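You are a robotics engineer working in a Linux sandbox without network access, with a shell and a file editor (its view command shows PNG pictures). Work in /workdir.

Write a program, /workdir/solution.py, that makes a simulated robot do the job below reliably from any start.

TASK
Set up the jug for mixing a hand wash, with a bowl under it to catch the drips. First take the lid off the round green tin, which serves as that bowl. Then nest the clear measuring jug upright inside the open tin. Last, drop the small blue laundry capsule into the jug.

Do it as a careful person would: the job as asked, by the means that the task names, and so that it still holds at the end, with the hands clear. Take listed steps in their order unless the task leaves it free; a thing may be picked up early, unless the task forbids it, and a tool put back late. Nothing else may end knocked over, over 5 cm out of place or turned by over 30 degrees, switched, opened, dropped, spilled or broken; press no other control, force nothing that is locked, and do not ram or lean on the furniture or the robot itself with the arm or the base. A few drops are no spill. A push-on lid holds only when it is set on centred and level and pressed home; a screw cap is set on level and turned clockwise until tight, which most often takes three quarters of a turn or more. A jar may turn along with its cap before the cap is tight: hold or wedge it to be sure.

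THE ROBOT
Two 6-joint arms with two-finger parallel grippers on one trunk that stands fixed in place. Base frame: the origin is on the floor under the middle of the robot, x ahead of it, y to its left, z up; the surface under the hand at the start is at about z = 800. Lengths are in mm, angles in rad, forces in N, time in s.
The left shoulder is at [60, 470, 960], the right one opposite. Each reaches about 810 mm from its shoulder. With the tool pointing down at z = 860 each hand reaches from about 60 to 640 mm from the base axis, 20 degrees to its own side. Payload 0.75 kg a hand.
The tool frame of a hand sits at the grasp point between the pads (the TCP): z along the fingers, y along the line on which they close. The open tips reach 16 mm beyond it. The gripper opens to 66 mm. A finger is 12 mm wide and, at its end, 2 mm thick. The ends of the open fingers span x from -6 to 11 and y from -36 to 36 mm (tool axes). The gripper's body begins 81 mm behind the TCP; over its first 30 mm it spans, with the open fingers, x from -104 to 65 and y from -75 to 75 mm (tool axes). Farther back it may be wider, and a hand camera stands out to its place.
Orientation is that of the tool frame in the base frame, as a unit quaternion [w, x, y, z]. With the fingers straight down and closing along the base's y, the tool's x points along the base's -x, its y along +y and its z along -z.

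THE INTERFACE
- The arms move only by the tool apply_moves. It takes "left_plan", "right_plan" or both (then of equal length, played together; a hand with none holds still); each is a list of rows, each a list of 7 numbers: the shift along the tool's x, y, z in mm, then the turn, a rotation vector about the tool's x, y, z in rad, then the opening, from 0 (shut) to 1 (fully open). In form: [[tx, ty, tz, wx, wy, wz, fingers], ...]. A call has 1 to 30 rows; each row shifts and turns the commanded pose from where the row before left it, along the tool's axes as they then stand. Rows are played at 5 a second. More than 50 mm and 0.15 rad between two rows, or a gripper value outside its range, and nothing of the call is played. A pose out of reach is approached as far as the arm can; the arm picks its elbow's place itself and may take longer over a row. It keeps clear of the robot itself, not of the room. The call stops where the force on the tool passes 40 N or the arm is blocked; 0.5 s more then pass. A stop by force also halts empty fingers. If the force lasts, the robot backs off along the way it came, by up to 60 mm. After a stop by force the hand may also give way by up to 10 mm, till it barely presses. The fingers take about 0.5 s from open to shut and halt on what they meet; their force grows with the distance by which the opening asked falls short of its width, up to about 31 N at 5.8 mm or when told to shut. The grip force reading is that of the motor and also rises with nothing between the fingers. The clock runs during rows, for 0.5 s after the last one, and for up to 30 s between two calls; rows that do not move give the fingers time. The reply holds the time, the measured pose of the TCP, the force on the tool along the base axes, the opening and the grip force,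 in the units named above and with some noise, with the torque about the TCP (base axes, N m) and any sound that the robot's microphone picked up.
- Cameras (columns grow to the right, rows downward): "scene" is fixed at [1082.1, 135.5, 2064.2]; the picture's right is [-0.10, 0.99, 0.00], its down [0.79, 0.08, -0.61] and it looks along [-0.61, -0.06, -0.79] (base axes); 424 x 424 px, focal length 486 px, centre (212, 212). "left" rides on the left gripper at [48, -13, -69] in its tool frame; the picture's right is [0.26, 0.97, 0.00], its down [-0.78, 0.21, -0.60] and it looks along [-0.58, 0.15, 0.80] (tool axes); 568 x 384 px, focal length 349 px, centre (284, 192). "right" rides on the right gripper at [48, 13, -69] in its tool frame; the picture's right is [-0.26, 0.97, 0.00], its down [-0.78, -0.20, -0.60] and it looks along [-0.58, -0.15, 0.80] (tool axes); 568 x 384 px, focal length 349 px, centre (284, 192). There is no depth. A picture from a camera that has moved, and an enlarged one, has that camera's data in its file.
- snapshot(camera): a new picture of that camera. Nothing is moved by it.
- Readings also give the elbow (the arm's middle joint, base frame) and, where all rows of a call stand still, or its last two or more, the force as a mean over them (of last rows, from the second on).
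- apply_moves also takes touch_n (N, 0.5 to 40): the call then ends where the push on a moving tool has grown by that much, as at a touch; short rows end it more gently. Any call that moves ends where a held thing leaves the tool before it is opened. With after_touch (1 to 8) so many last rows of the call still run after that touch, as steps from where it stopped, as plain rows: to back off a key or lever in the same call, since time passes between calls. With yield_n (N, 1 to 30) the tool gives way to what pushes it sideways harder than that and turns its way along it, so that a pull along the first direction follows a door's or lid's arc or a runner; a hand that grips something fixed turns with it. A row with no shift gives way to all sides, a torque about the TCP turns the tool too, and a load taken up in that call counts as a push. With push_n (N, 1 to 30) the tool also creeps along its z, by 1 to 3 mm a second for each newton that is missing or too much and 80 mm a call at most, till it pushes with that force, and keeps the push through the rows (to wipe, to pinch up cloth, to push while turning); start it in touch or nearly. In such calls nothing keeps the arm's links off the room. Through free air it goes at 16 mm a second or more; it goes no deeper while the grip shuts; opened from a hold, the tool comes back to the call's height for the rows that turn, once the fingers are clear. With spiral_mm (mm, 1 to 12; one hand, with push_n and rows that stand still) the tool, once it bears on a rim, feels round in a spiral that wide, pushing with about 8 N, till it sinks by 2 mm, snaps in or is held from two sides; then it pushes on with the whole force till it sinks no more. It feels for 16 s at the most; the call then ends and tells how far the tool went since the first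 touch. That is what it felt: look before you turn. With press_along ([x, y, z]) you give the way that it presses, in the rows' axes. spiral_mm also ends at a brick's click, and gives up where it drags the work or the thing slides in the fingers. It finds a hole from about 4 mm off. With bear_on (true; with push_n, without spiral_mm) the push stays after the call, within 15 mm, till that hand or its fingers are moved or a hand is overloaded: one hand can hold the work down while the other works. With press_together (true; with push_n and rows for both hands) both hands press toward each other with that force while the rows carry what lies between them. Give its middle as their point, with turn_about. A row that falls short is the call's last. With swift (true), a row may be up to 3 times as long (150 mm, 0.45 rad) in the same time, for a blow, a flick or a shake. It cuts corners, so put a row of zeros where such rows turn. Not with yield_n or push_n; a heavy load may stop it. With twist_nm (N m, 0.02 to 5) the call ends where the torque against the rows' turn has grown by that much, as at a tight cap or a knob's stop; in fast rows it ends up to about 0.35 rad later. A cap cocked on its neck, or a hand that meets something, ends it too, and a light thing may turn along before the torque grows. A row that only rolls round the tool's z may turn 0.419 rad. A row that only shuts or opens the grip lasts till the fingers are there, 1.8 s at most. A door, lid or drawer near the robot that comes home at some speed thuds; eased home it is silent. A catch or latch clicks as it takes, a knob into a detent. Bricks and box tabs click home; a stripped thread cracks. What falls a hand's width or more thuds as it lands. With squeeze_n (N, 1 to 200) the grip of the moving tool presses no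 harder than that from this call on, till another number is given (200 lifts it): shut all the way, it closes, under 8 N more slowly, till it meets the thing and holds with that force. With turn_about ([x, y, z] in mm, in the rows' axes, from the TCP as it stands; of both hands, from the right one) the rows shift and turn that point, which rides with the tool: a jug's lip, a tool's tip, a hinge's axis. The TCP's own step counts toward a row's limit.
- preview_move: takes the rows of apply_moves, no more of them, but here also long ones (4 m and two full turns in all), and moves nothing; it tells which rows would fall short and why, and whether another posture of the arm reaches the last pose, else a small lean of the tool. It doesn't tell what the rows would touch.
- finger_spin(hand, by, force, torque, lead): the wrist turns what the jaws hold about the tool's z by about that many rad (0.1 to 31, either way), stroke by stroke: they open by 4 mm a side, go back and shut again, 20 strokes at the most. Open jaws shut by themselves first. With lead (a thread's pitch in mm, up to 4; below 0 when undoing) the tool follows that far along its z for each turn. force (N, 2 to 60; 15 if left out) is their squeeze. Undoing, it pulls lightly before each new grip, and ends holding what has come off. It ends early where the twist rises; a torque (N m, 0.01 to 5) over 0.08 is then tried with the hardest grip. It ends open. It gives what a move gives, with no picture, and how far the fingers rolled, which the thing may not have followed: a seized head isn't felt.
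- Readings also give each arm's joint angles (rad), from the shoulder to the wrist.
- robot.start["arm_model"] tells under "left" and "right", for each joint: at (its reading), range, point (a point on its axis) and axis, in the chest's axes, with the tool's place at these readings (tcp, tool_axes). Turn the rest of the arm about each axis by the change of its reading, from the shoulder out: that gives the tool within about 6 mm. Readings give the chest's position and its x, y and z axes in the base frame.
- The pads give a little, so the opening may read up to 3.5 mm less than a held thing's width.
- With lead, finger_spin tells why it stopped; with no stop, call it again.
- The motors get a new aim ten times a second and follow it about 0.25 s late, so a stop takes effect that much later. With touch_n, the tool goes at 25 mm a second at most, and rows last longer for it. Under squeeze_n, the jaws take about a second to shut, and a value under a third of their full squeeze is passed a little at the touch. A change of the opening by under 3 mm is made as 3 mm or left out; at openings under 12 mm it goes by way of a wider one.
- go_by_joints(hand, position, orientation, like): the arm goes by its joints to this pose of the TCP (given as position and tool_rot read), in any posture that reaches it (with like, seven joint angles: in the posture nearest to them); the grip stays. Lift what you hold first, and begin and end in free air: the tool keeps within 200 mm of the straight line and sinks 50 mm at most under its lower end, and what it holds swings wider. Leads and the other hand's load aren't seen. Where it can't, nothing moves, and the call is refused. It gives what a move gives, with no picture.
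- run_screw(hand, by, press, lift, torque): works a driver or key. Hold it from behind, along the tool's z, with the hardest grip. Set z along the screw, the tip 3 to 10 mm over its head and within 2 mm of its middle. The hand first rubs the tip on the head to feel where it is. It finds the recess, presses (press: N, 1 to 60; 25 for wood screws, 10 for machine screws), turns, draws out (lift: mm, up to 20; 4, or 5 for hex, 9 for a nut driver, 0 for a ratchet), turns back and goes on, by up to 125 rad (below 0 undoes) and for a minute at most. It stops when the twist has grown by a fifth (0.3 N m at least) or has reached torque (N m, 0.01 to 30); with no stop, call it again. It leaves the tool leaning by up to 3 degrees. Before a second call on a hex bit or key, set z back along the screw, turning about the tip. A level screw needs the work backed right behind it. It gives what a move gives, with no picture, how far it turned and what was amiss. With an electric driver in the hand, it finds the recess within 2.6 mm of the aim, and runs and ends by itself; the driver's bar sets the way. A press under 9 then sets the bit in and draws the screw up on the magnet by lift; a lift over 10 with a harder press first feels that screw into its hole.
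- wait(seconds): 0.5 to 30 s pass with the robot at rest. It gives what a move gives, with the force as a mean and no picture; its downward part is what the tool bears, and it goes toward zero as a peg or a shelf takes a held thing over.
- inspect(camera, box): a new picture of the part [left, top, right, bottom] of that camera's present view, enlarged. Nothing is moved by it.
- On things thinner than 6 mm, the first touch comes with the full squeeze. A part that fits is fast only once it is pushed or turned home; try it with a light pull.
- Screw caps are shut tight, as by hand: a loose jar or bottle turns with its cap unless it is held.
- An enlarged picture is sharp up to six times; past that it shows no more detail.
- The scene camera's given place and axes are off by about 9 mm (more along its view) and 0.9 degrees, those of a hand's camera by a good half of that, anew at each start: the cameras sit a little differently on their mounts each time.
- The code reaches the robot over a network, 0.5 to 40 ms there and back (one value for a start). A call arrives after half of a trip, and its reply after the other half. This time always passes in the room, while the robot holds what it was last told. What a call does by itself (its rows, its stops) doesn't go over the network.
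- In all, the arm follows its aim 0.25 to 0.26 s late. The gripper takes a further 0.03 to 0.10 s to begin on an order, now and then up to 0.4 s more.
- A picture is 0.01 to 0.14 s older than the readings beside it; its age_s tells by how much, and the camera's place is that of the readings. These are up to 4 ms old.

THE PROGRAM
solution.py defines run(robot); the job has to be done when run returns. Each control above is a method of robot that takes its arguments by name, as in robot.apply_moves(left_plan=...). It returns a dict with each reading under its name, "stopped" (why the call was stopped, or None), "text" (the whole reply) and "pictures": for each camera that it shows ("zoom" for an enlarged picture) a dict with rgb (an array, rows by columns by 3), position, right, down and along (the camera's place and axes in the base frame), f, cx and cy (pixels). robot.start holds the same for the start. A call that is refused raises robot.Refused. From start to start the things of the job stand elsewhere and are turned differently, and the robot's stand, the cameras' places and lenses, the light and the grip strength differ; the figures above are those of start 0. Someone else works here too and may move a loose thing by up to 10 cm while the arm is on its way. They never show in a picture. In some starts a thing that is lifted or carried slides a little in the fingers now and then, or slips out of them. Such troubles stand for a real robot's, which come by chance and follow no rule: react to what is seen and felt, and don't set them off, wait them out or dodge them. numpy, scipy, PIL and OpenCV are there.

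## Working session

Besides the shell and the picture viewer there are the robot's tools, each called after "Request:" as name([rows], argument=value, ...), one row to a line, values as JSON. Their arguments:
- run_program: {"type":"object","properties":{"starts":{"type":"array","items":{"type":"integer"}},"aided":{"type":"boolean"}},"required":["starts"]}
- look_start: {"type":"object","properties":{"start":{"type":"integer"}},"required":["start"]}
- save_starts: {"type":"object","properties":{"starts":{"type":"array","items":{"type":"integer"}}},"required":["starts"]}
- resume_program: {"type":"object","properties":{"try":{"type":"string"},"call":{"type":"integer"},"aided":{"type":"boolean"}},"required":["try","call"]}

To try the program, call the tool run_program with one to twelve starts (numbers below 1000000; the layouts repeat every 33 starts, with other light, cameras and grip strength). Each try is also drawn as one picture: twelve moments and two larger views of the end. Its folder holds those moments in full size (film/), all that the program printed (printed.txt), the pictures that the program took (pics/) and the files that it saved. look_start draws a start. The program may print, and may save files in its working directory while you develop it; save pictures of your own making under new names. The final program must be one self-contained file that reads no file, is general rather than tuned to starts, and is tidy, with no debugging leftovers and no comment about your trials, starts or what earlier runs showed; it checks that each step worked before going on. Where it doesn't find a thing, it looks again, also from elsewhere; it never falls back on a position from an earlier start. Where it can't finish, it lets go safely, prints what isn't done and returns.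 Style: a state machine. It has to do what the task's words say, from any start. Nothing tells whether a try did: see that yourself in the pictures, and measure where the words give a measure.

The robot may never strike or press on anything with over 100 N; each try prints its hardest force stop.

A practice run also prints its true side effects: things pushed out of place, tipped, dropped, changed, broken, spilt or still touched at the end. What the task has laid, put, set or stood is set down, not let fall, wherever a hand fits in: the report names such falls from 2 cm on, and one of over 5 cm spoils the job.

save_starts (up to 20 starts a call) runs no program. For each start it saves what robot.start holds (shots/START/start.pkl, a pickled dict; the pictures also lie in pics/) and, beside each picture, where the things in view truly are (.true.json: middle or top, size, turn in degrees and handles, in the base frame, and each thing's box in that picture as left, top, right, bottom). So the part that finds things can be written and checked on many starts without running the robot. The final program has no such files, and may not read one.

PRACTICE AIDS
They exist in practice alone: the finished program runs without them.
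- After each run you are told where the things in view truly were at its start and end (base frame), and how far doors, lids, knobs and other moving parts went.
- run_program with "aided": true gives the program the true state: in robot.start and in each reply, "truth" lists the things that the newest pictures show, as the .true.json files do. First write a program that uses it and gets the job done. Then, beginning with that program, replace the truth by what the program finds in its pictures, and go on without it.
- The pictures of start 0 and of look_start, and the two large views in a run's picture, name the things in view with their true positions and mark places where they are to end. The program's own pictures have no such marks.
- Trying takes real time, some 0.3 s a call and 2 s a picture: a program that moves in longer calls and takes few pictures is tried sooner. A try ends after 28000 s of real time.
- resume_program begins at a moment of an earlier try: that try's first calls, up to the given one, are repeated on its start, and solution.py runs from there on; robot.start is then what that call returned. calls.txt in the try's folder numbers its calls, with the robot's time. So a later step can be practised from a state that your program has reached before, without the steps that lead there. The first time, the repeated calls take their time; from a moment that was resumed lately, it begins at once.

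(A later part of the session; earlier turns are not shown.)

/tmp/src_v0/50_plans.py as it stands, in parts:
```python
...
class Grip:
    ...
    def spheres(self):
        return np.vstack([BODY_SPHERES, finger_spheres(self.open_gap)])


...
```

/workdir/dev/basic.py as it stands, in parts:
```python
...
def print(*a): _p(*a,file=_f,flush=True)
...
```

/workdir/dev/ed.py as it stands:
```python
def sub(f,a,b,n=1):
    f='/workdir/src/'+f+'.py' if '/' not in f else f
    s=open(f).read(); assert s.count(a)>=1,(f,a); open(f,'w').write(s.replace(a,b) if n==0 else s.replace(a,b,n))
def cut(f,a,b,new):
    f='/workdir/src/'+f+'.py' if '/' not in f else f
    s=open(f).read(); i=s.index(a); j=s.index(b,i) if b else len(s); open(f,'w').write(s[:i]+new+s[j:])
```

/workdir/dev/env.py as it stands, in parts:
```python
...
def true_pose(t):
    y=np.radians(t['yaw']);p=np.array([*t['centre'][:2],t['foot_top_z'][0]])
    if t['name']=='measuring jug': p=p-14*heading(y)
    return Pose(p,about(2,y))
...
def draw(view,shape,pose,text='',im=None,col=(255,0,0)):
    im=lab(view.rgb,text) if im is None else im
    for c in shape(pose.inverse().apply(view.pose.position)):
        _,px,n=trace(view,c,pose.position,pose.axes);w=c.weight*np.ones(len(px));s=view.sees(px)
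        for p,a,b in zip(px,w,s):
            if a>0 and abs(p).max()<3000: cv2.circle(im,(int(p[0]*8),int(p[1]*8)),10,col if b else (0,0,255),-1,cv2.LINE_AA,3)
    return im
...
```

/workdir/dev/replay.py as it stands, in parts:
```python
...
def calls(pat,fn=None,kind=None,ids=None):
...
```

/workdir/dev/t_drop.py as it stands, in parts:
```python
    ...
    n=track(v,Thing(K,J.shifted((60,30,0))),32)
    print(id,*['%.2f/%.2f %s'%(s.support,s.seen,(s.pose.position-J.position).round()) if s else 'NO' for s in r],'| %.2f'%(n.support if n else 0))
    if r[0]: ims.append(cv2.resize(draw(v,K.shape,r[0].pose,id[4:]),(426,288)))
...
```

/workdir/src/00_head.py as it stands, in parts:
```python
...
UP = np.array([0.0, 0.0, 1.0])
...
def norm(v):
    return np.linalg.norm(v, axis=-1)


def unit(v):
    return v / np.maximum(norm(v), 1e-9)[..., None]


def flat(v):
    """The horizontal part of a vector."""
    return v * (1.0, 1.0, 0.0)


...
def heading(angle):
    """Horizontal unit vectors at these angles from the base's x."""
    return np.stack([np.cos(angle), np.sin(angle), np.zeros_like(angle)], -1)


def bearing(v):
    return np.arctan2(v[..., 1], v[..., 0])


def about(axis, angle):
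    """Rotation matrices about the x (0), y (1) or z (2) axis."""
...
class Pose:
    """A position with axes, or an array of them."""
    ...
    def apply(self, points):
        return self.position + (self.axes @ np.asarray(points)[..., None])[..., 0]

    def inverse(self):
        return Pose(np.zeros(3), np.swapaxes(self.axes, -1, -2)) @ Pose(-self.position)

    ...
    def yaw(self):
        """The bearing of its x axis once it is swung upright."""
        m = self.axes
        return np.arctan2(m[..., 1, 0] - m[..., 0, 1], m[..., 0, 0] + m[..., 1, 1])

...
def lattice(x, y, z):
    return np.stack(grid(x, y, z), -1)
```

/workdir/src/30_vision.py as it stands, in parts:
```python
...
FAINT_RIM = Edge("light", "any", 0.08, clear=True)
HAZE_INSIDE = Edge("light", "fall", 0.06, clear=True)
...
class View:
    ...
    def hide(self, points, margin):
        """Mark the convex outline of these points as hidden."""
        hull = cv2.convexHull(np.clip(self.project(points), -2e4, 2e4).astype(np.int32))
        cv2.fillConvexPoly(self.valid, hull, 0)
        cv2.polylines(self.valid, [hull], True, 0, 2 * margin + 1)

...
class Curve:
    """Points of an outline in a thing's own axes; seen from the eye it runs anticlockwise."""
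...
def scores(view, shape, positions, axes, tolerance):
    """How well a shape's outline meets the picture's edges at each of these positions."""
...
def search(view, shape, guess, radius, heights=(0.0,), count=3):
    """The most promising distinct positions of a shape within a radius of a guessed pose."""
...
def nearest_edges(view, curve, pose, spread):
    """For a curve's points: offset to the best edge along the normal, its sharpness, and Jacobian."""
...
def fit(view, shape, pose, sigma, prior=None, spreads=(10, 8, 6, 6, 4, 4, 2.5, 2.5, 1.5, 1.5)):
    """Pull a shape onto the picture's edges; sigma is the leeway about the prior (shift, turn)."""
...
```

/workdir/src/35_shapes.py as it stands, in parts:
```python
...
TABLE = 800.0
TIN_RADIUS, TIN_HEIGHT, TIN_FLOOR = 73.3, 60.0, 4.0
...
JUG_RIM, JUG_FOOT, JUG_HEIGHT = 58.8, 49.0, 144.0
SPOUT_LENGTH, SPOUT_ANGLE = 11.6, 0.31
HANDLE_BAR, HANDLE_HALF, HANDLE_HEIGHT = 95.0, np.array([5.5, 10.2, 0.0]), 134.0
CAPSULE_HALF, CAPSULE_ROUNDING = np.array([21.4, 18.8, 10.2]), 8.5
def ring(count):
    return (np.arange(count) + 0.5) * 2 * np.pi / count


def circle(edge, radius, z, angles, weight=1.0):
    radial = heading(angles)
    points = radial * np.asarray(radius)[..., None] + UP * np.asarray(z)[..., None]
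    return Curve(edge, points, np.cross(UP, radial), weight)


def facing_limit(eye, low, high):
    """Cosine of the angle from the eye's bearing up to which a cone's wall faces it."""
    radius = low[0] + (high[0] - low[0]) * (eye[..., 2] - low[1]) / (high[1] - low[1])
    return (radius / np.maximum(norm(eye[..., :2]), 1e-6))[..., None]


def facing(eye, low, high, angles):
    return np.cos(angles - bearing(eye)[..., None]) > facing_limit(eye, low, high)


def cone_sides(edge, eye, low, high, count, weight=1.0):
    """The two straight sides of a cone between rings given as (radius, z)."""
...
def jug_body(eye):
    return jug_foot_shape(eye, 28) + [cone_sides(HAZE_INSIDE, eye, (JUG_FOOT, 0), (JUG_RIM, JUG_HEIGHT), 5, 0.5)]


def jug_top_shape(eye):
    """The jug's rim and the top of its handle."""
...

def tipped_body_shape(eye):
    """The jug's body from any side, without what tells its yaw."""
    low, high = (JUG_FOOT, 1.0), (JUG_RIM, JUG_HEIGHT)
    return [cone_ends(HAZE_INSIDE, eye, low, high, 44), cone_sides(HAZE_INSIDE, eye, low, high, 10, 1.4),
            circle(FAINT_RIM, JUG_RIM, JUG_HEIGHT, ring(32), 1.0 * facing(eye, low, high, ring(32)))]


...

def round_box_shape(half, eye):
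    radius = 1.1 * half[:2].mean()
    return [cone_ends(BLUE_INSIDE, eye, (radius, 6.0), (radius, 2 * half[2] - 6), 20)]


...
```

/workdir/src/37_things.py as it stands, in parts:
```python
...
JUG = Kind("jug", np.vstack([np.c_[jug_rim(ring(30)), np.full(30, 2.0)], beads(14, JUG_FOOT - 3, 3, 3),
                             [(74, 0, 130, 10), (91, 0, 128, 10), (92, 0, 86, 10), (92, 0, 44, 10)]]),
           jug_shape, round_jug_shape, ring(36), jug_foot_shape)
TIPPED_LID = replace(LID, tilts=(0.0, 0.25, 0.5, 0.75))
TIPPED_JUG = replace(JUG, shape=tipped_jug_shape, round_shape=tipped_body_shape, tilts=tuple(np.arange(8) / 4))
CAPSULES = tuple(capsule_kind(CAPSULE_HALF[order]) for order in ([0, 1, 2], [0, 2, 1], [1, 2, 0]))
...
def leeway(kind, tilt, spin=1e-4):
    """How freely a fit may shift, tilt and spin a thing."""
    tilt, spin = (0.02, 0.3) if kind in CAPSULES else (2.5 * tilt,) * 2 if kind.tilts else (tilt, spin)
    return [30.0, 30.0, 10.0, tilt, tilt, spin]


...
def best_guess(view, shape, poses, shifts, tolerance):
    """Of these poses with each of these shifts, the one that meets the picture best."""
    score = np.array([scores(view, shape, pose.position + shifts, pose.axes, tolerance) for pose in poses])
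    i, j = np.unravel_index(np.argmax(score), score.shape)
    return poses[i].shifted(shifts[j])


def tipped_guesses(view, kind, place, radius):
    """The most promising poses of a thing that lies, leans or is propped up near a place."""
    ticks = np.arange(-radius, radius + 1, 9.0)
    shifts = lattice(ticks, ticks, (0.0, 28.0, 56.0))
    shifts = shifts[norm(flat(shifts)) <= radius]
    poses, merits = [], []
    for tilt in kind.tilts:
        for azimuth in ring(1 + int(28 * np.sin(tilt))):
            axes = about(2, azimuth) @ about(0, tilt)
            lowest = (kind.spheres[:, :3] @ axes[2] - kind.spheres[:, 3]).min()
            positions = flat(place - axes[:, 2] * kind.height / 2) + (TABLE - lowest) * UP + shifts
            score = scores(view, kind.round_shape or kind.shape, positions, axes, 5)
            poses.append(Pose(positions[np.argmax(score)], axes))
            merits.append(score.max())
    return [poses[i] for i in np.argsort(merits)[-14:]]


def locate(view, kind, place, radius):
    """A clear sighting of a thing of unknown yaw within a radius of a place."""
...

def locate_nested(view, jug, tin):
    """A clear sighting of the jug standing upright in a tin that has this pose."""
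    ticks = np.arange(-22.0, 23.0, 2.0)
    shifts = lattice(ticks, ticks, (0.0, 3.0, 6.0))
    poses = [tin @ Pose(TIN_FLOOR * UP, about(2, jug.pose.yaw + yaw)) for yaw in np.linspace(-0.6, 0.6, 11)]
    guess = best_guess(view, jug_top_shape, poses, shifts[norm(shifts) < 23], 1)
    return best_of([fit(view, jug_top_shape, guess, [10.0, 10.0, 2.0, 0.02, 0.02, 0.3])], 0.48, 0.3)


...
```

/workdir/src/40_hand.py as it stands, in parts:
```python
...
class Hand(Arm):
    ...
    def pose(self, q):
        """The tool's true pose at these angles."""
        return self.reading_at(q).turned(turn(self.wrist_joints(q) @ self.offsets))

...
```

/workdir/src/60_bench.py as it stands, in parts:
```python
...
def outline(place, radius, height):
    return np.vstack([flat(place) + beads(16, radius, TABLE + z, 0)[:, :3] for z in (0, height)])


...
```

View /workdir/v/a.png

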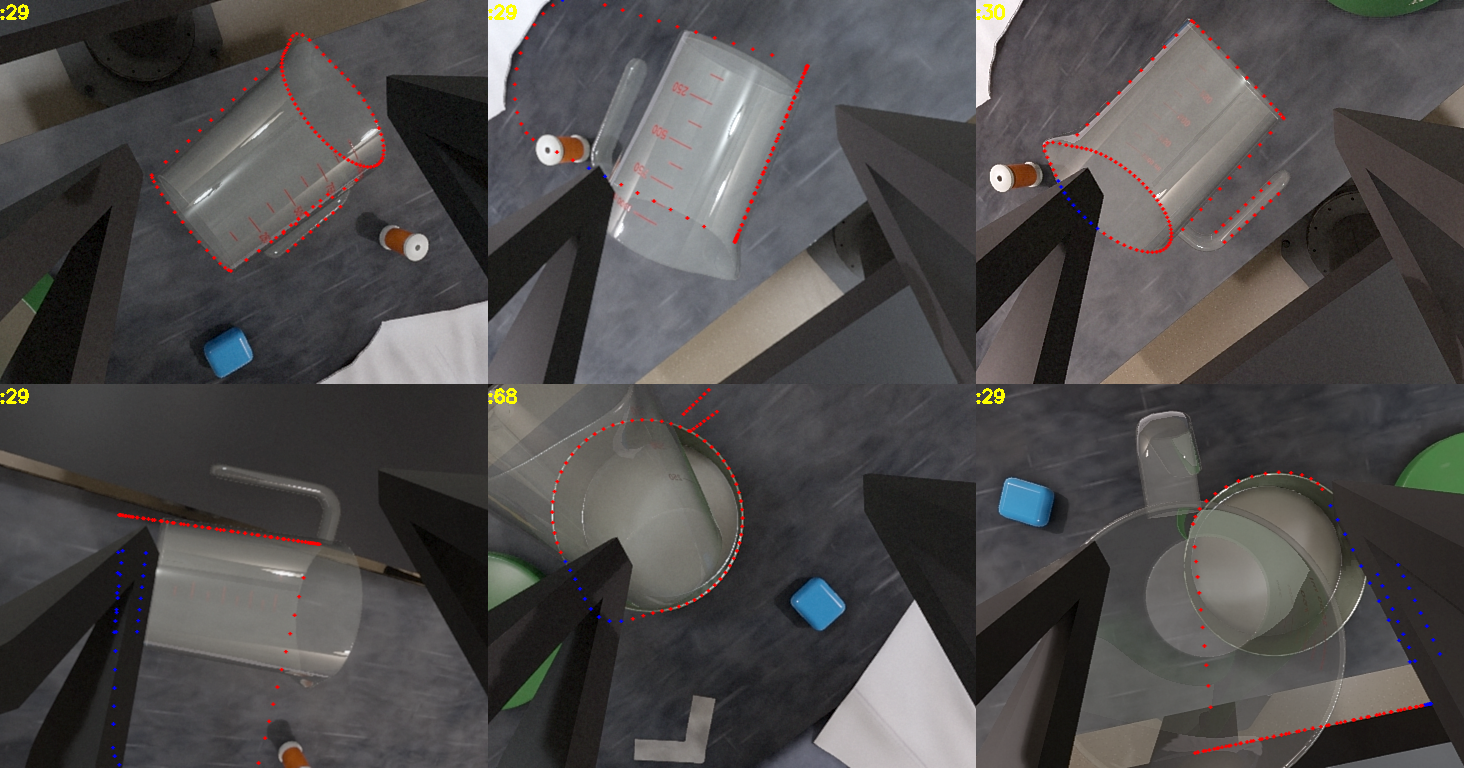

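```bash
cd /workdir/dev && cat > /tmp/x.py <<'E'
from replay import *
from scipy.optimize import minimize
D=[]
if not os.path.exists('/tmp/good.pk'):
  G={}
  for pat,ids in(('020_start173',[28,29,30]),('020_start184',[29,30]),('020_start182',[30]),('020_start197',[28]),('018_start129',[36]),('020_start165',[28,30])):
    for id,v,fn,a,e in calls(pat,'locate',ids=ids):
        s=locate(v,TIPPED_JUG,a[1],a[2]);G[id]=(s.pose.position,s.pose.axes)
  pickle.dump(G,open('/tmp/good.pk','wb'))
G=pickle.load(open('/tmp/good.pk','rb'))
for id in G:
    for _,v,*r in calls(id.split(':')[0],'locate',ids=[int(id.split(':')[1])]): D.append([v,Pose(*G[id])])
def shape(p,eye):
    low, high = (p[0], 0.0), (p[1], JUG_HEIGHT)
    outward = heading(bearing(eye)[..., None] + np.repeat([1, -1], 8) * np.pi / 2);half=np.array([p[4],p[5],0])
    bar = np.tile(np.linspace((p[2],0,48),(p[3],0,116),8),(2,1)) + half * unit(half * outward)
    return [replace(jug_top_shape(eye)[0], edge=FAINT_RIM,weight=.6),
            circle(HAZE_INSIDE, p[6], p[7], ring(36), 1.0 * facing(eye, low, high, ring(36))),
            cone_sides(HAZE_INSIDE, eye, low, high, 10, 1.4),
            Curve(HAZE_INSIDE, bar, np.repeat([1, -1], 8)[:, None] * UP)]
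p=np.array([49,58.8,95,95,5.5,10.2,49,1.])
for it in range(25):
    A=[];b=[];S=[];per=[]
    for d in D:
        v=d[0];s=fit(v,partial(shape,p),d[1],[30,30,10,.2,.2,.2],spreads=(4,2.5,1.5));d[1]=P=s.pose;S.append(s.support);eye=P.inverse().apply(v.pose.position)
        parts=[nearest_edges(v,c,P,2.5) for c in shape(p,eye)];per.append([(x[1]*x[3]).sum()/max(x[3].sum(),1) for x in parts])
        o,f,J,sn,w=map(np.concatenate,zip(*parts));pts=lambda p:np.vstack([P.apply(c.points) for c in shape(p,eye)])
        K=np.stack([((pts(p+.1*e)-pts(p))*J[:,:3]).sum(1)/.1 for e in np.eye(8)],1);W=np.sqrt(f*sn/(1+(o/2)**2))[:,None]
        Q=np.linalg.qr(J*W)[0];pr=lambda X:X-Q@(Q.T@X);A.append(pr(K*W));b.append(pr(o*W[:,0]))
    p=p+np.linalg.lstsq(np.vstack(A),np.concatenate(b))[0]
    if it%8==0: print(p,(np.array(S)*100).round())
print((np.array(per)*100).round().T)
E
python3 - < /tmp/x.py
```

```text
[49.3 58.3 93.3 94.7  5.4 10.7 48.4  0.2] [69. 67. 68. 67. 72. 67. 70. 68. 74. 68.]
[46.8 56.3 95.  97.2  5.4 11.1 45.9 -2.1] [78. 83. 79. 82. 86. 79. 86. 73. 73. 63.]
[46.3 56.1 94.6 97.1  5.2 11.2 45.9 -1.8] [80. 84. 79. 84. 85. 78. 86. 78. 73. 63.]
[46.4 56.1 94.7 97.2  5.3 11.2 45.8 -2. ] [80. 83. 79. 85. 86. 76. 88. 76. 72. 64.]
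[[81. 84. 87. 88. 80. 83. 87. 92. 91. 89.]
 [97. 96. 98. 97. 98. 97. 96. 97. 97. 99.]
 [97. 97. 97. 97. 98. 97. 96. 93. 92. 92.]
 [97. 96. 96. 98. 96. 99. 98. 98.  0. 85.]]
```

```bash
cd /workdir/dev && cat > /tmp/x.py <<'E'
from ed import *
cut('35_shapes','def tipped_body_shape','def round_box_shape','''def foreshortened(curve, eye):
    """A curve whose points count by the length that they seem to have."""
    return replace(curve, weight=curve.weight * norm(np.cross(curve.tangents, unit(eye[..., None, :] - curve.points))))


def tipped_body_shape(eye, rim=circle(FAINT_RIM, JUG_RIM, JUG_HEIGHT, ring(32))):
    """The jug from any side, without what tells its yaw."""
    inside = facing_limit(eye, *JUG_WALL) > 0.8
    foot = circle(HAZE_INSIDE, *JUG_WALL[0], ring(28), 1.3 * (inside | facing(eye, *JUG_WALL, ring(28))))
    return [foreshortened(curve, eye) for curve in (rim, foot, cone_sides(HAZE_INSIDE, eye, *JUG_WALL, 10, 1.5))]


def tipped_jug_shape(eye):
    sign = np.repeat([1.0, -1.0], 8)
    outward = heading(bearing(eye)[..., None] + sign * np.pi / 2)
    bar = np.tile(np.linspace((HANDLE_BAR - 1.2, 0, 48), (HANDLE_BAR + 1.2, 0, 116), 8), (2, 1))
    handle = Curve(HAZE_INSIDE, bar + HANDLE_HALF * unit(HANDLE_HALF * outward), sign[:, None] * UP)
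    rim, bridge = jug_top_shape(eye)
    return (tipped_body_shape(eye, replace(rim, edge=FAINT_RIM, weight=0.5))
            + [foreshortened(handle, eye), replace(bridge, weight=1.0 * (unit(eye - bar[-1])[..., 2:] > 0.8))])


''')
sub('35_shapes','HANDLE_HEIGHT = 95.0, np.array([5.5, 10.2, 0.0])','HANDLE_HEIGHT = 96.0, np.array([5.4, 10.4, 0.0])')
sub('35_shapes','SPOUT_LENGTH,','JUG_WALL = ((46.4, -1.0), (56.3, JUG_HEIGHT))       # rim and foot stand out from it\nSPOUT_LENGTH,')
sub('35_shapes','cone_sides(HAZE_INSIDE, eye, (JUG_FOOT, 0), (JUG_RIM, JUG_HEIGHT), 5, 0.5)','cone_sides(HAZE_INSIDE, eye, *JUG_WALL, 5, 0.5)')
cut('37_things','def tipped_guesses','def locate_nested','''def fit_any_yaw(view, kind, pose):
    sighting = fit(view, kind.round_shape or kind.shape, pose, leeway(kind, 0.08))
    if kind.round_shape is None:
        return sighting
    ticks = np.linspace(-12, 12, 11) if kind in CAPSULES else 0.0
    turned = [sighting.pose @ Pose(np.zeros(3), about(2, yaw)) for yaw in kind.yaws]
    pose = best_guess(view, kind.shape, turned, lattice(ticks, ticks, 0.0), 3 if kind.tilts else 1)
    return fit(view, kind.shape, pose, leeway(kind, 0.08, 0.3))


def locate(view, kind, place, radius):
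    """A clear sighting of a thing that stands within a radius of a place."""
    guess = Pose(flat(place) + (TABLE + kind.foot) * UP)
    sightings = []
    for pose in search(view, kind.round_shape or kind.shape, guess, radius, (-9, -1, 7, 15, 23)):
        sighting = fit_any_yaw(view, kind, pose)
        shift = sighting.pose.position - guess.position
        stands = kind in CAPSULES or (-18 < shift[2] < 28 and sighting.pose.tilt < 0.16)
        if stands and norm(flat(shift)) < 1.3 * radius:
            sightings.append(sighting)
    return best_of(sightings, 0.63, 0.25)


def tipped_guesses(view, kind, place, radius):
    """The most promising poses of a thing that lies, leans or is propped up near a place."""
    ticks = np.arange(-radius, radius + 1, 10.0)
    shifts = lattice(ticks, ticks, (0.0, 28.0, 56.0))
    shifts = shifts[norm(flat(shifts)) <= radius]
    poses, merits = [], []
    for tilt in kind.tilts:
        for azimuth in ring(1 + int(28 * np.sin(tilt))):
            axes = about(2, azimuth) @ about(0, tilt)
            lowest = (kind.spheres[:, :3] @ axes[2] - kind.spheres[:, 3]).min()
            positions = flat(place - axes[:, 2] * kind.height / 2) + (TABLE - lowest) * UP + shifts
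            score = scores(view, kind.round_shape or kind.shape, positions, axes, 5)
            poses.append(Pose(positions[np.argmax(score)], axes))
            merits.append(score.max())
    return [poses[i] for i in np.argsort(merits)[-12:]]


def locate_tipped(views, kind, place, radius):
    """A sighting of a thing that does not stand level, on which several views agree."""
    sightings = []
    for view in views:
        for guess in tipped_guesses(view, kind, place, radius):
            pose = fit_any_yaw(view, kind, guess).pose
            fits = [fit(other, kind.shape, pose, [2.0] * 3 + [0.015] * 3) for other in views]
            sightings.append(replace(best_of(fits, -1, -1), support=min(f.support for f in fits),
                                     seen=min(f.seen for f in fits)))
    return best_of(sightings, 0.55, 0.3)


''')
sub('37_things','(2.5 * tilt,) * 2 if','(2 * tilt, 2 * tilt) if')
E
python3 - < /tmp/x.py
cat > t_tipped.py <<'E'
from replay import *
import env
b0=best_of;L={}
def best_of(ss,*a): L['s']=sorted(ss,key=lambda s:-s.merit);return L['s'][0] if ss else None
env.best_of=best_of;ims=[]
for pat in sys.argv[1:]:
  pat,_,ids=pat.partition(':');prev=None
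  for id,v,fn,a,e in calls(pat,'locate',ids=eval('[%s]'%ids)):
    if a[0].name not in('jug','lid'): continue
    t=e['truth'].get('measuring jug' if a[0] is JUG else 'lid')
    if not t or not(t.get('tilt',0)>8 or t['foot_top_z'][0]>855): continue
    pv,prev=prev,(id[:12],v)
    if not pv or pv[0]!=id[:12]: continue
    K=TIPPED_JUG if a[0] is JUG else TIPPED_LID;t0=time.time();s=locate_tipped([pv[1],v],K,np.array(t['centre'])+(30,-40,0),a[2])
    err=lambda s:s.pose.apply((14,0,72) if K is TIPPED_JUG else (0,0,17))-t['centre']
    other=[o for o in L['s'] if norm(o.pose.position-s.pose.position)>25]
    print(id[9:],'%.2f/%.2f'%(s.support,s.seen),err(s).round(),'tilt %.0f/%d'%(np.degrees(s.pose.tilt),t['tilt']),'h %.0f'%norm(s.pose.apply((94,0,80) if K is TIPPED_JUG else (0,0,30))-t['handles'][0]-err(s)),'2nd %.2f'%(other[0].merit if other else 0),'%.0fs'%(time.time()-t0),flush=True)
    cv2.imwrite('/tmp/tip_%s.png'%id[9:].replace(':','_'),draw(v,K.shape,s.pose,id[9:])[...,::-1])
E
(python3 t_tipped.py '020_start1[67]*' 016_start113:68,79 018_start129:36,39 > /tmp/a.txt 2>&1 & python3 t_tipped.py '020_start1[89]*' > /tmp/b.txt 2>&1; wait; cat /tmp/a.txt /tmp/b.txt)
```

```text
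165:29 0.56/0.76 [1. 1. 3.] tilt 44/43 h 3 2nd 0.40 13s
165:30 0.53/0.75 [10.  5.  8.] tilt 45/43 h 69 2nd 0.42 12s
167:30 0.37/0.87 [ -8. -37. -90.] tilt 71/0 h 31 2nd 0.33 12s
167:31 0.47/0.70 [-34. -26. -54.] tilt 42/0 h 161 2nd 0.40 12s
173:29 0.81/0.92 [ 0.  3. -5.] tilt 86/86 h 2 2nd 0.57 13s
173:30 0.80/1.00 [-0.  3. -5.] tilt 87/86 h 2 2nd 0.48 12s
178:29 0.73/0.92 [2. 4. 4.] tilt 86/86 h 2 2nd 0.42 13s
178:30 0.78/0.93 [2. 4. 5.] tilt 87/86 h 3 2nd 0.46 12s
113:79 0.45/0.72 [18. -7. -7.] tilt 57/44 h 120 2nd 0.40 5s
129:39 0.69/0.86 [ 2. -6. -5.] tilt 86/86 h 2 2nd 0.36 12s
182:29 0.76/0.90 [-1.  6. 11.] tilt 87/86 h 3 2nd 0.46 13s
182:30 0.80/0.94 [-1.  6. 10.] tilt 87/86 h 8 2nd 0.49 11s
184:30 0.85/0.94 [-2.  3. -0.] tilt 87/86 h 1 2nd 0.47 12s
184:31 0.84/0.93 [-2.  3.  1.] tilt 87/86 h 1 2nd 0.56 12s
189:12 0.76/0.96 [ 1. -1.  4.] tilt 14/14 h 1 2nd 0.00 3s
189:13 0.73/0.99 [1. 1. 4.] tilt 14/14 h 1 2nd 0.00 3s
193:12 0.92/0.91 [3. 1. 4.] tilt 28/29 h 1 2nd 0.00 3s
193:13 0.88/0.97 [4. 4. 6.] tilt 28/29 h 1 2nd 0.00 3s
194:29 0.78/0.82 [ 1.  1. -0.] tilt 87/86 h 1 2nd 0.43 13s
194:30 0.73/0.93 [ 3.  1. -0.] tilt 87/86 h 13 2nd 0.48 12s
197:29 0.84/0.89 [ 3. -4.  1.] tilt 86/86 h 3 2nd 0.50 13s
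197:30 0.79/0.89 [ 6. -6.  2.] tilt 87/86 h 5 2nd 0.53 12s
```

```bash
cd /workdir/dev && python3 - <<'E'
from ed import *
sub('/workdir/dev/t_tipped.py',"    pv,prev=prev,","    if a[0] is JUG: v.hide(outline(np.array(e['truth']['mending tin']['centre']),TIN_RADIUS+6,TIN_HEIGHT),2)\n    pv,prev=prev,")
E
(python3 t_tipped.py '020_start16*'  > /tmp/a.txt 2>&1 & python3 t_tipped.py 016_start113:68,79 016_start113:110,121,122 > /tmp/b.txt 2>&1; wait; cat /tmp/a.txt /tmp/b.txt)
```

```text
165:29 0.34/0.65 [ 32. -60. -35.] tilt 66/43 h 159 2nd 0.33 15s
165:30 0.42/0.61 [ 82. -39. -16.] tilt 55/43 h 105 2nd 0.35 13s
167:30 0.41/0.55 [-35. -36. -29.] tilt 44/0 h 157 2nd 0.26 14s
167:31 0.32/0.57 [-53.  10. -79.] tilt 80/0 h 104 2nd 0.25 13s
113:79 0.51/0.26 [  2. -22.  42.] tilt 59/44 h 37 2nd 0.25 6s
113:121 0.71/0.35 [ -9. -21. -49.] tilt 88/44 h 95 2nd 0.43 14s
```

```bash
cd /workdir && ls && ls src dev && wc -l src/*.py && cat src/00_head.py src/10_arm.py
```

```text
bak
dev
dev0.py
pics
runs
shots
solution.py
src
start0
v
dev:
__pycache__
basic.py
c_finger.py
calib.py
data.py
dbg.py
ed.py
env.py
held.py
inject.json
inject.py
lag.py
lag2.py
lag3.py
lag4.py
lg.sh
mont.py
replay.py
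sumr.py
t_collect.py
t_debug.py
t_drop.py
t_held.py
t_inject.py
t_job.py
t_nested.py
t_plan.py
t_scene.py
t_shape.py
t_tipped.py
wrap.py
x.py
y.py

src:
00_head.py
10_arm.py
30_vision.py
35_shapes.py
37_things.py
40_hand.py
45_paths.py
50_plans.py
60_bench.py
70_errand.py
80_job.py
  131 src/00_head.py
  163 src/10_arm.py
  235 src/30_vision.py
  177 src/35_shapes.py
  180 src/37_things.py
   94 src/40_hand.py
   67 src/45_paths.py
  190 src/50_plans.py
  185 src/60_bench.py
  184 src/70_errand.py
  178 src/80_job.py
 1784 total
"""Open the green tin, nest the measuring jug in it and drop the capsule into the jug.

The job is a state machine (class Job). Its SURVEY state looks at the table and
chooses the next step from what it sees, so every step is checked before the
next one begins, and a step that was disturbed is done again.

The arms' readings are good to a few millimetres but off by some degrees, so
things are found by fitting their known shapes to pictures, and every grasp is
steered by the hand's own camera. Lengths are in mm, angles in rad, forces in N.
"""
from collections import Counter
from copy import copy
from dataclasses import dataclass, field, replace
from enum import Enum, auto
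from functools import cache, lru_cache, partial

import cv2
import numpy as np
from scipy.spatial.transform import Rotation

UP = np.array([0.0, 0.0, 1.0])
SIDES = ("left", "right")


class Setback(Exception):
    """A step did not work; the table is surveyed anew."""


# ---------------------------------------------------------------- geometry

def norm(v):
    return np.linalg.norm(v, axis=-1)


def unit(v):
    return v / np.maximum(norm(v), 1e-9)[..., None]


def flat(v):
    """The horizontal part of a vector."""
    return v * (1.0, 1.0, 0.0)


def wrap(angle):
    return (angle + np.pi) % (2 * np.pi) - np.pi


def heading(angle):
    """Horizontal unit vectors at these angles from the base's x."""
    return np.stack([np.cos(angle), np.sin(angle), np.zeros_like(angle)], -1)


def bearing(v):
    return np.arctan2(v[..., 1], v[..., 0])


def about(axis, angle):
    """Rotation matrices about the x (0), y (1) or z (2) axis."""
    i, j = (axis + 1) % 3, (axis + 2) % 3
    m = np.zeros(np.shape(angle) + (3, 3))
    m[..., axis, axis] = 1.0
    m[..., i, i] = m[..., j, j] = np.cos(angle)
    m[..., j, i] = np.sin(angle)
    m[..., i, j] = -np.sin(angle)
    return m


def turn(vector):
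    return Rotation.from_rotvec(vector).as_matrix()


def turn_vector(matrix):
    return Rotation.from_matrix(matrix).as_rotvec()


def swing(a, b):
    """The smallest rotation that takes direction a to direction b."""
    axis = np.cross(unit(a), unit(b))
    return turn(unit(axis) * np.arctan2(norm(axis), unit(a) @ unit(b)))


def tool_axes(yaw, lean=0.0, roll=0.0):
    """A tool that points down, its camera looking toward yaw.

    The fingers lean toward yaw by lean, and to the left of it by roll.
    """
    return about(2, yaw) @ about(0, roll) @ about(1, np.pi - np.asarray(lean))


@dataclass(frozen=True)
class Pose:
    """A position with axes, or an array of them."""
    position: np.ndarray
    axes: np.ndarray = field(default_factory=lambda: np.eye(3))

    def __matmul__(self, other):
        return Pose(self.apply(other.position), self.axes @ other.axes)

    def __getitem__(self, index):
        return Pose(self.position[index], self.axes[index])

    def apply(self, points):
        return self.position + (self.axes @ np.asarray(points)[..., None])[..., 0]

    def inverse(self):
        return Pose(np.zeros(3), np.swapaxes(self.axes, -1, -2)) @ Pose(-self.position)

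    def shifted(self, shift):
        return Pose(self.position + shift, self.axes)

    def turned(self, rotation):
        return Pose(self.position, rotation @ self.axes)

    @property
    def yaw(self):
        """The bearing of its x axis once it is swung upright."""
        m = self.axes
        return np.arctan2(m[..., 1, 0] - m[..., 0, 1], m[..., 0, 0] + m[..., 1, 1])

    @property
    def tilt(self):
        return np.arccos(np.clip(self.axes[..., 2, 2], -1, 1))


def grid(*ranges):
    """All combinations of these values, as one flat array for each range."""
    return [a.ravel() for a in np.meshgrid(*ranges, indexing="ij")]


def lattice(x, y, z):
    return np.stack(grid(x, y, z), -1)


# ---------------------------------------------------------------- arms

FULL_GAP = 66.0
TIP_LENGTH = 16.0
ROW_SHIFT, ROW_TURN, ROWS_PER_CALL = 48.0, 0.145, 30
STRETCH_RESERVE = 28.0      # near full stretch, friction reads as a large force
JOINT_RESERVE = 0.15


class Link:
    """The robot's controls, with the newest readings kept at hand."""

    def __init__(self, robot):
        self.robot = robot
        self.readings = robot.start

    def apply_moves(self, **arguments):
        self.readings = self.robot.apply_moves(**arguments)

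    def go_by_joints(self, **arguments):
        self.readings = self.robot.go_by_joints(**arguments)

    def picture(self, camera):
        return self.robot.snapshot(camera=camera)["pictures"][camera]


class Arm:
    """Kinematics and moves of one arm, as its motors read them.

    Its six angles are the waist's bearing, the upper arm's slant from the
    vertical, the elbow's bend and the wrist's roll, bend and roll.
    """

    def __init__(self, link, side):
        self.link, self.side = link, side
        start = link.robot.start
        model = start["arm_model"][side]
        points = np.array(model["point"] + [model["tcp"]]) + start["chest position"]
        self.shoulder = points[1]
        self.upper, self.fore, self.last = norm(np.diff(points[[1, 3, 5, 7]], axis=0))
        self.reach = self.upper + self.fore - STRETCH_RESERVE
        self.limits = np.array(model["range"])[[0, 1, 3, 4, 5, 6]]
        self.limits[1] += self.angles_for(Pose(points[7], np.array(model["tool_axes"]).T))[1] - model["at"][1]
        self.limits[4, 0] = 0.15
        self.opening = 1.0
        self.command = self.angles      # the soft joints trail it

    @property
    def reading(self):
        w, x, y, z = self.link.readings[self.side + "_tool_rot"]
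        return Pose(np.array(self.link.readings[self.side + "_position"]),
                    Rotation.from_quat([x, y, z, w]).as_matrix())

    @property
    def angles(self):
        return self.angles_for(self.reading)

    @property
    def gap(self):
        return self.link.readings[self.side + "_finger_gap"]

    @property
    def force(self):
        return np.array(self.link.readings[self.side + "_contact_force"])

    def angles_for(self, reading):
        """The angles at which the tool's pose reads like this, with the elbow up."""
        line = reading.position - self.last * reading.axes[..., 2] - self.shoulder
        a, b = self.upper, self.fore
        c = np.clip(norm(line), 20.0, a + b - 0.01)
        waist = bearing(line)
        slant = (np.arctan2(norm(flat(line)), line[..., 2])
                 - np.arccos((a * a + c * c - b * b) / (2 * a * c)))
        bend = np.arccos((c * c - a * a - b * b) / (2 * a * b))
        m = about(1, -slant - bend) @ about(2, -waist) @ reading.axes
        return np.stack([waist, slant, bend, np.arctan2(m[..., 1, 2], m[..., 0, 2]),
                         np.arccos(np.clip(m[..., 2, 2], -1, 1)),
                         np.arctan2(m[..., 2, 1], -m[..., 2, 0])], -1)

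    @staticmethod
    def forearm_axes(q):
        return about(2, q[..., 0]) @ about(1, q[..., 1] + q[..., 2]) @ about(2, q[..., 3])

    def elbow(self, q):
        return self.shoulder + self.upper * (about(2, q[..., 0]) @ about(1, q[..., 1]))[..., 2]

    def wrist(self, q):
        return self.elbow(q) + self.fore * self.forearm_axes(q)[..., 2]

    def reading_at(self, q):
        axes = self.forearm_axes(q) @ about(1, q[..., 4]) @ about(2, q[..., 5])
        return Pose(self.wrist(q) + self.last * axes[..., 2], axes)

    def stretch(self, q):
        return norm(self.wrist(q) - self.shoulder)

    def reaches(self, q, slack=0.0):
        """Whether the arm takes these angles; slack (0 to 1) spends that part of its reserve."""
        reserve = JOINT_RESERVE * (1 - slack)
        inside = (q > self.limits[:, 0] + reserve) & (q < self.limits[:, 1] - reserve)
        line = self.wrist(q) - self.shoulder
        return (inside.all(-1) & (norm(flat(line)) > 150 - 40 * slack)
                & (norm(line) < self.reach + (STRETCH_RESERVE - 3) * slack))

    def friction_lead(self, q, direction):
        """How far the command has to be ahead for the joints to move this way."""
        lever = norm(flat(self.wrist(q) - self.shoulder))
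        forward = (0.001, -0.007, 0.0, 0.003, 0.003, 0.002)
        backward = (-0.003, -0.010 - 0.000055 * lever, -0.015, -0.003, -0.003, -0.003)
        return np.where(direction > 0, forward, backward)

    def follow(self, path):
        """Go through these angles, one row each."""
        q, lead, steps = self.angles, self.command - self.angles, []
        for aim in path:
            command, step = q + lead, aim - q
            lack = self.friction_lead(aim, step) - lead
            rate = np.maximum((lack * step > 0) * abs(step) / 0.003, norm(step) / 0.5)
            q, lead = aim, lead + np.minimum(rate, 1) * lack
            steps.append((self.rows(command, q + lead), q + lead))
        while steps:
            rows = []
            while steps and len(rows) < ROWS_PER_CALL - 4:
                more, command = steps.pop(0)
                rows += more
            self.play(rows, command)

    def push(self, shift):
        """Shift the command, whether or not the tool can follow."""
        command = self.angles_for(self.reading_at(self.command).shifted(shift))
        self.play(self.rows(self.command, command), command)

    def grip(self, gap, rows=2, **options):
        self.opening = float(np.clip(gap / FULL_GAP, 0, 1))
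        self.play([[0, 0, 0, 0, 0, 0, self.opening]] * rows, self.command, **options)

    def rows(self, start, end):
        """The fewest rows that take the command from one set of angles to another."""
        change = self.reading_at(start).inverse() @ self.reading_at(end)
        shift, twist = change.position, turn_vector(change.axes)
        n = int(max(norm(shift) / ROW_SHIFT, norm(twist) / ROW_TURN)) + 1
        return [[float(v) for v in (*(turn(-twist * i / n) @ shift / n), *(twist / n), self.opening)]
                for i in range(n)]

    def play(self, rows, command, **options):
        self.link.apply_moves(**{self.side + "_plan": rows}, **options)
        self.arrive(command)

    def anchor(self):
        """Rows only change the command; this tells it outright, so that it is known."""
        pose = self.reading_at(self.command)
        self.link.go_by_joints(hand=self.side, position=pose.position.tolist(),
                               orientation=np.roll(Rotation.from_matrix(pose.axes).as_quat(), 1).tolist(),
                               like=list(self.link.readings[self.side + "_joint angles"]))
        self.arrive(self.command)

    def arrive(self, command):
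        stopped = self.link.readings["stopped"]
        self.command = self.angles if stopped else command
        if stopped:
            raise Setback(f"the {self.side} arm stopped: {stopped}")
```

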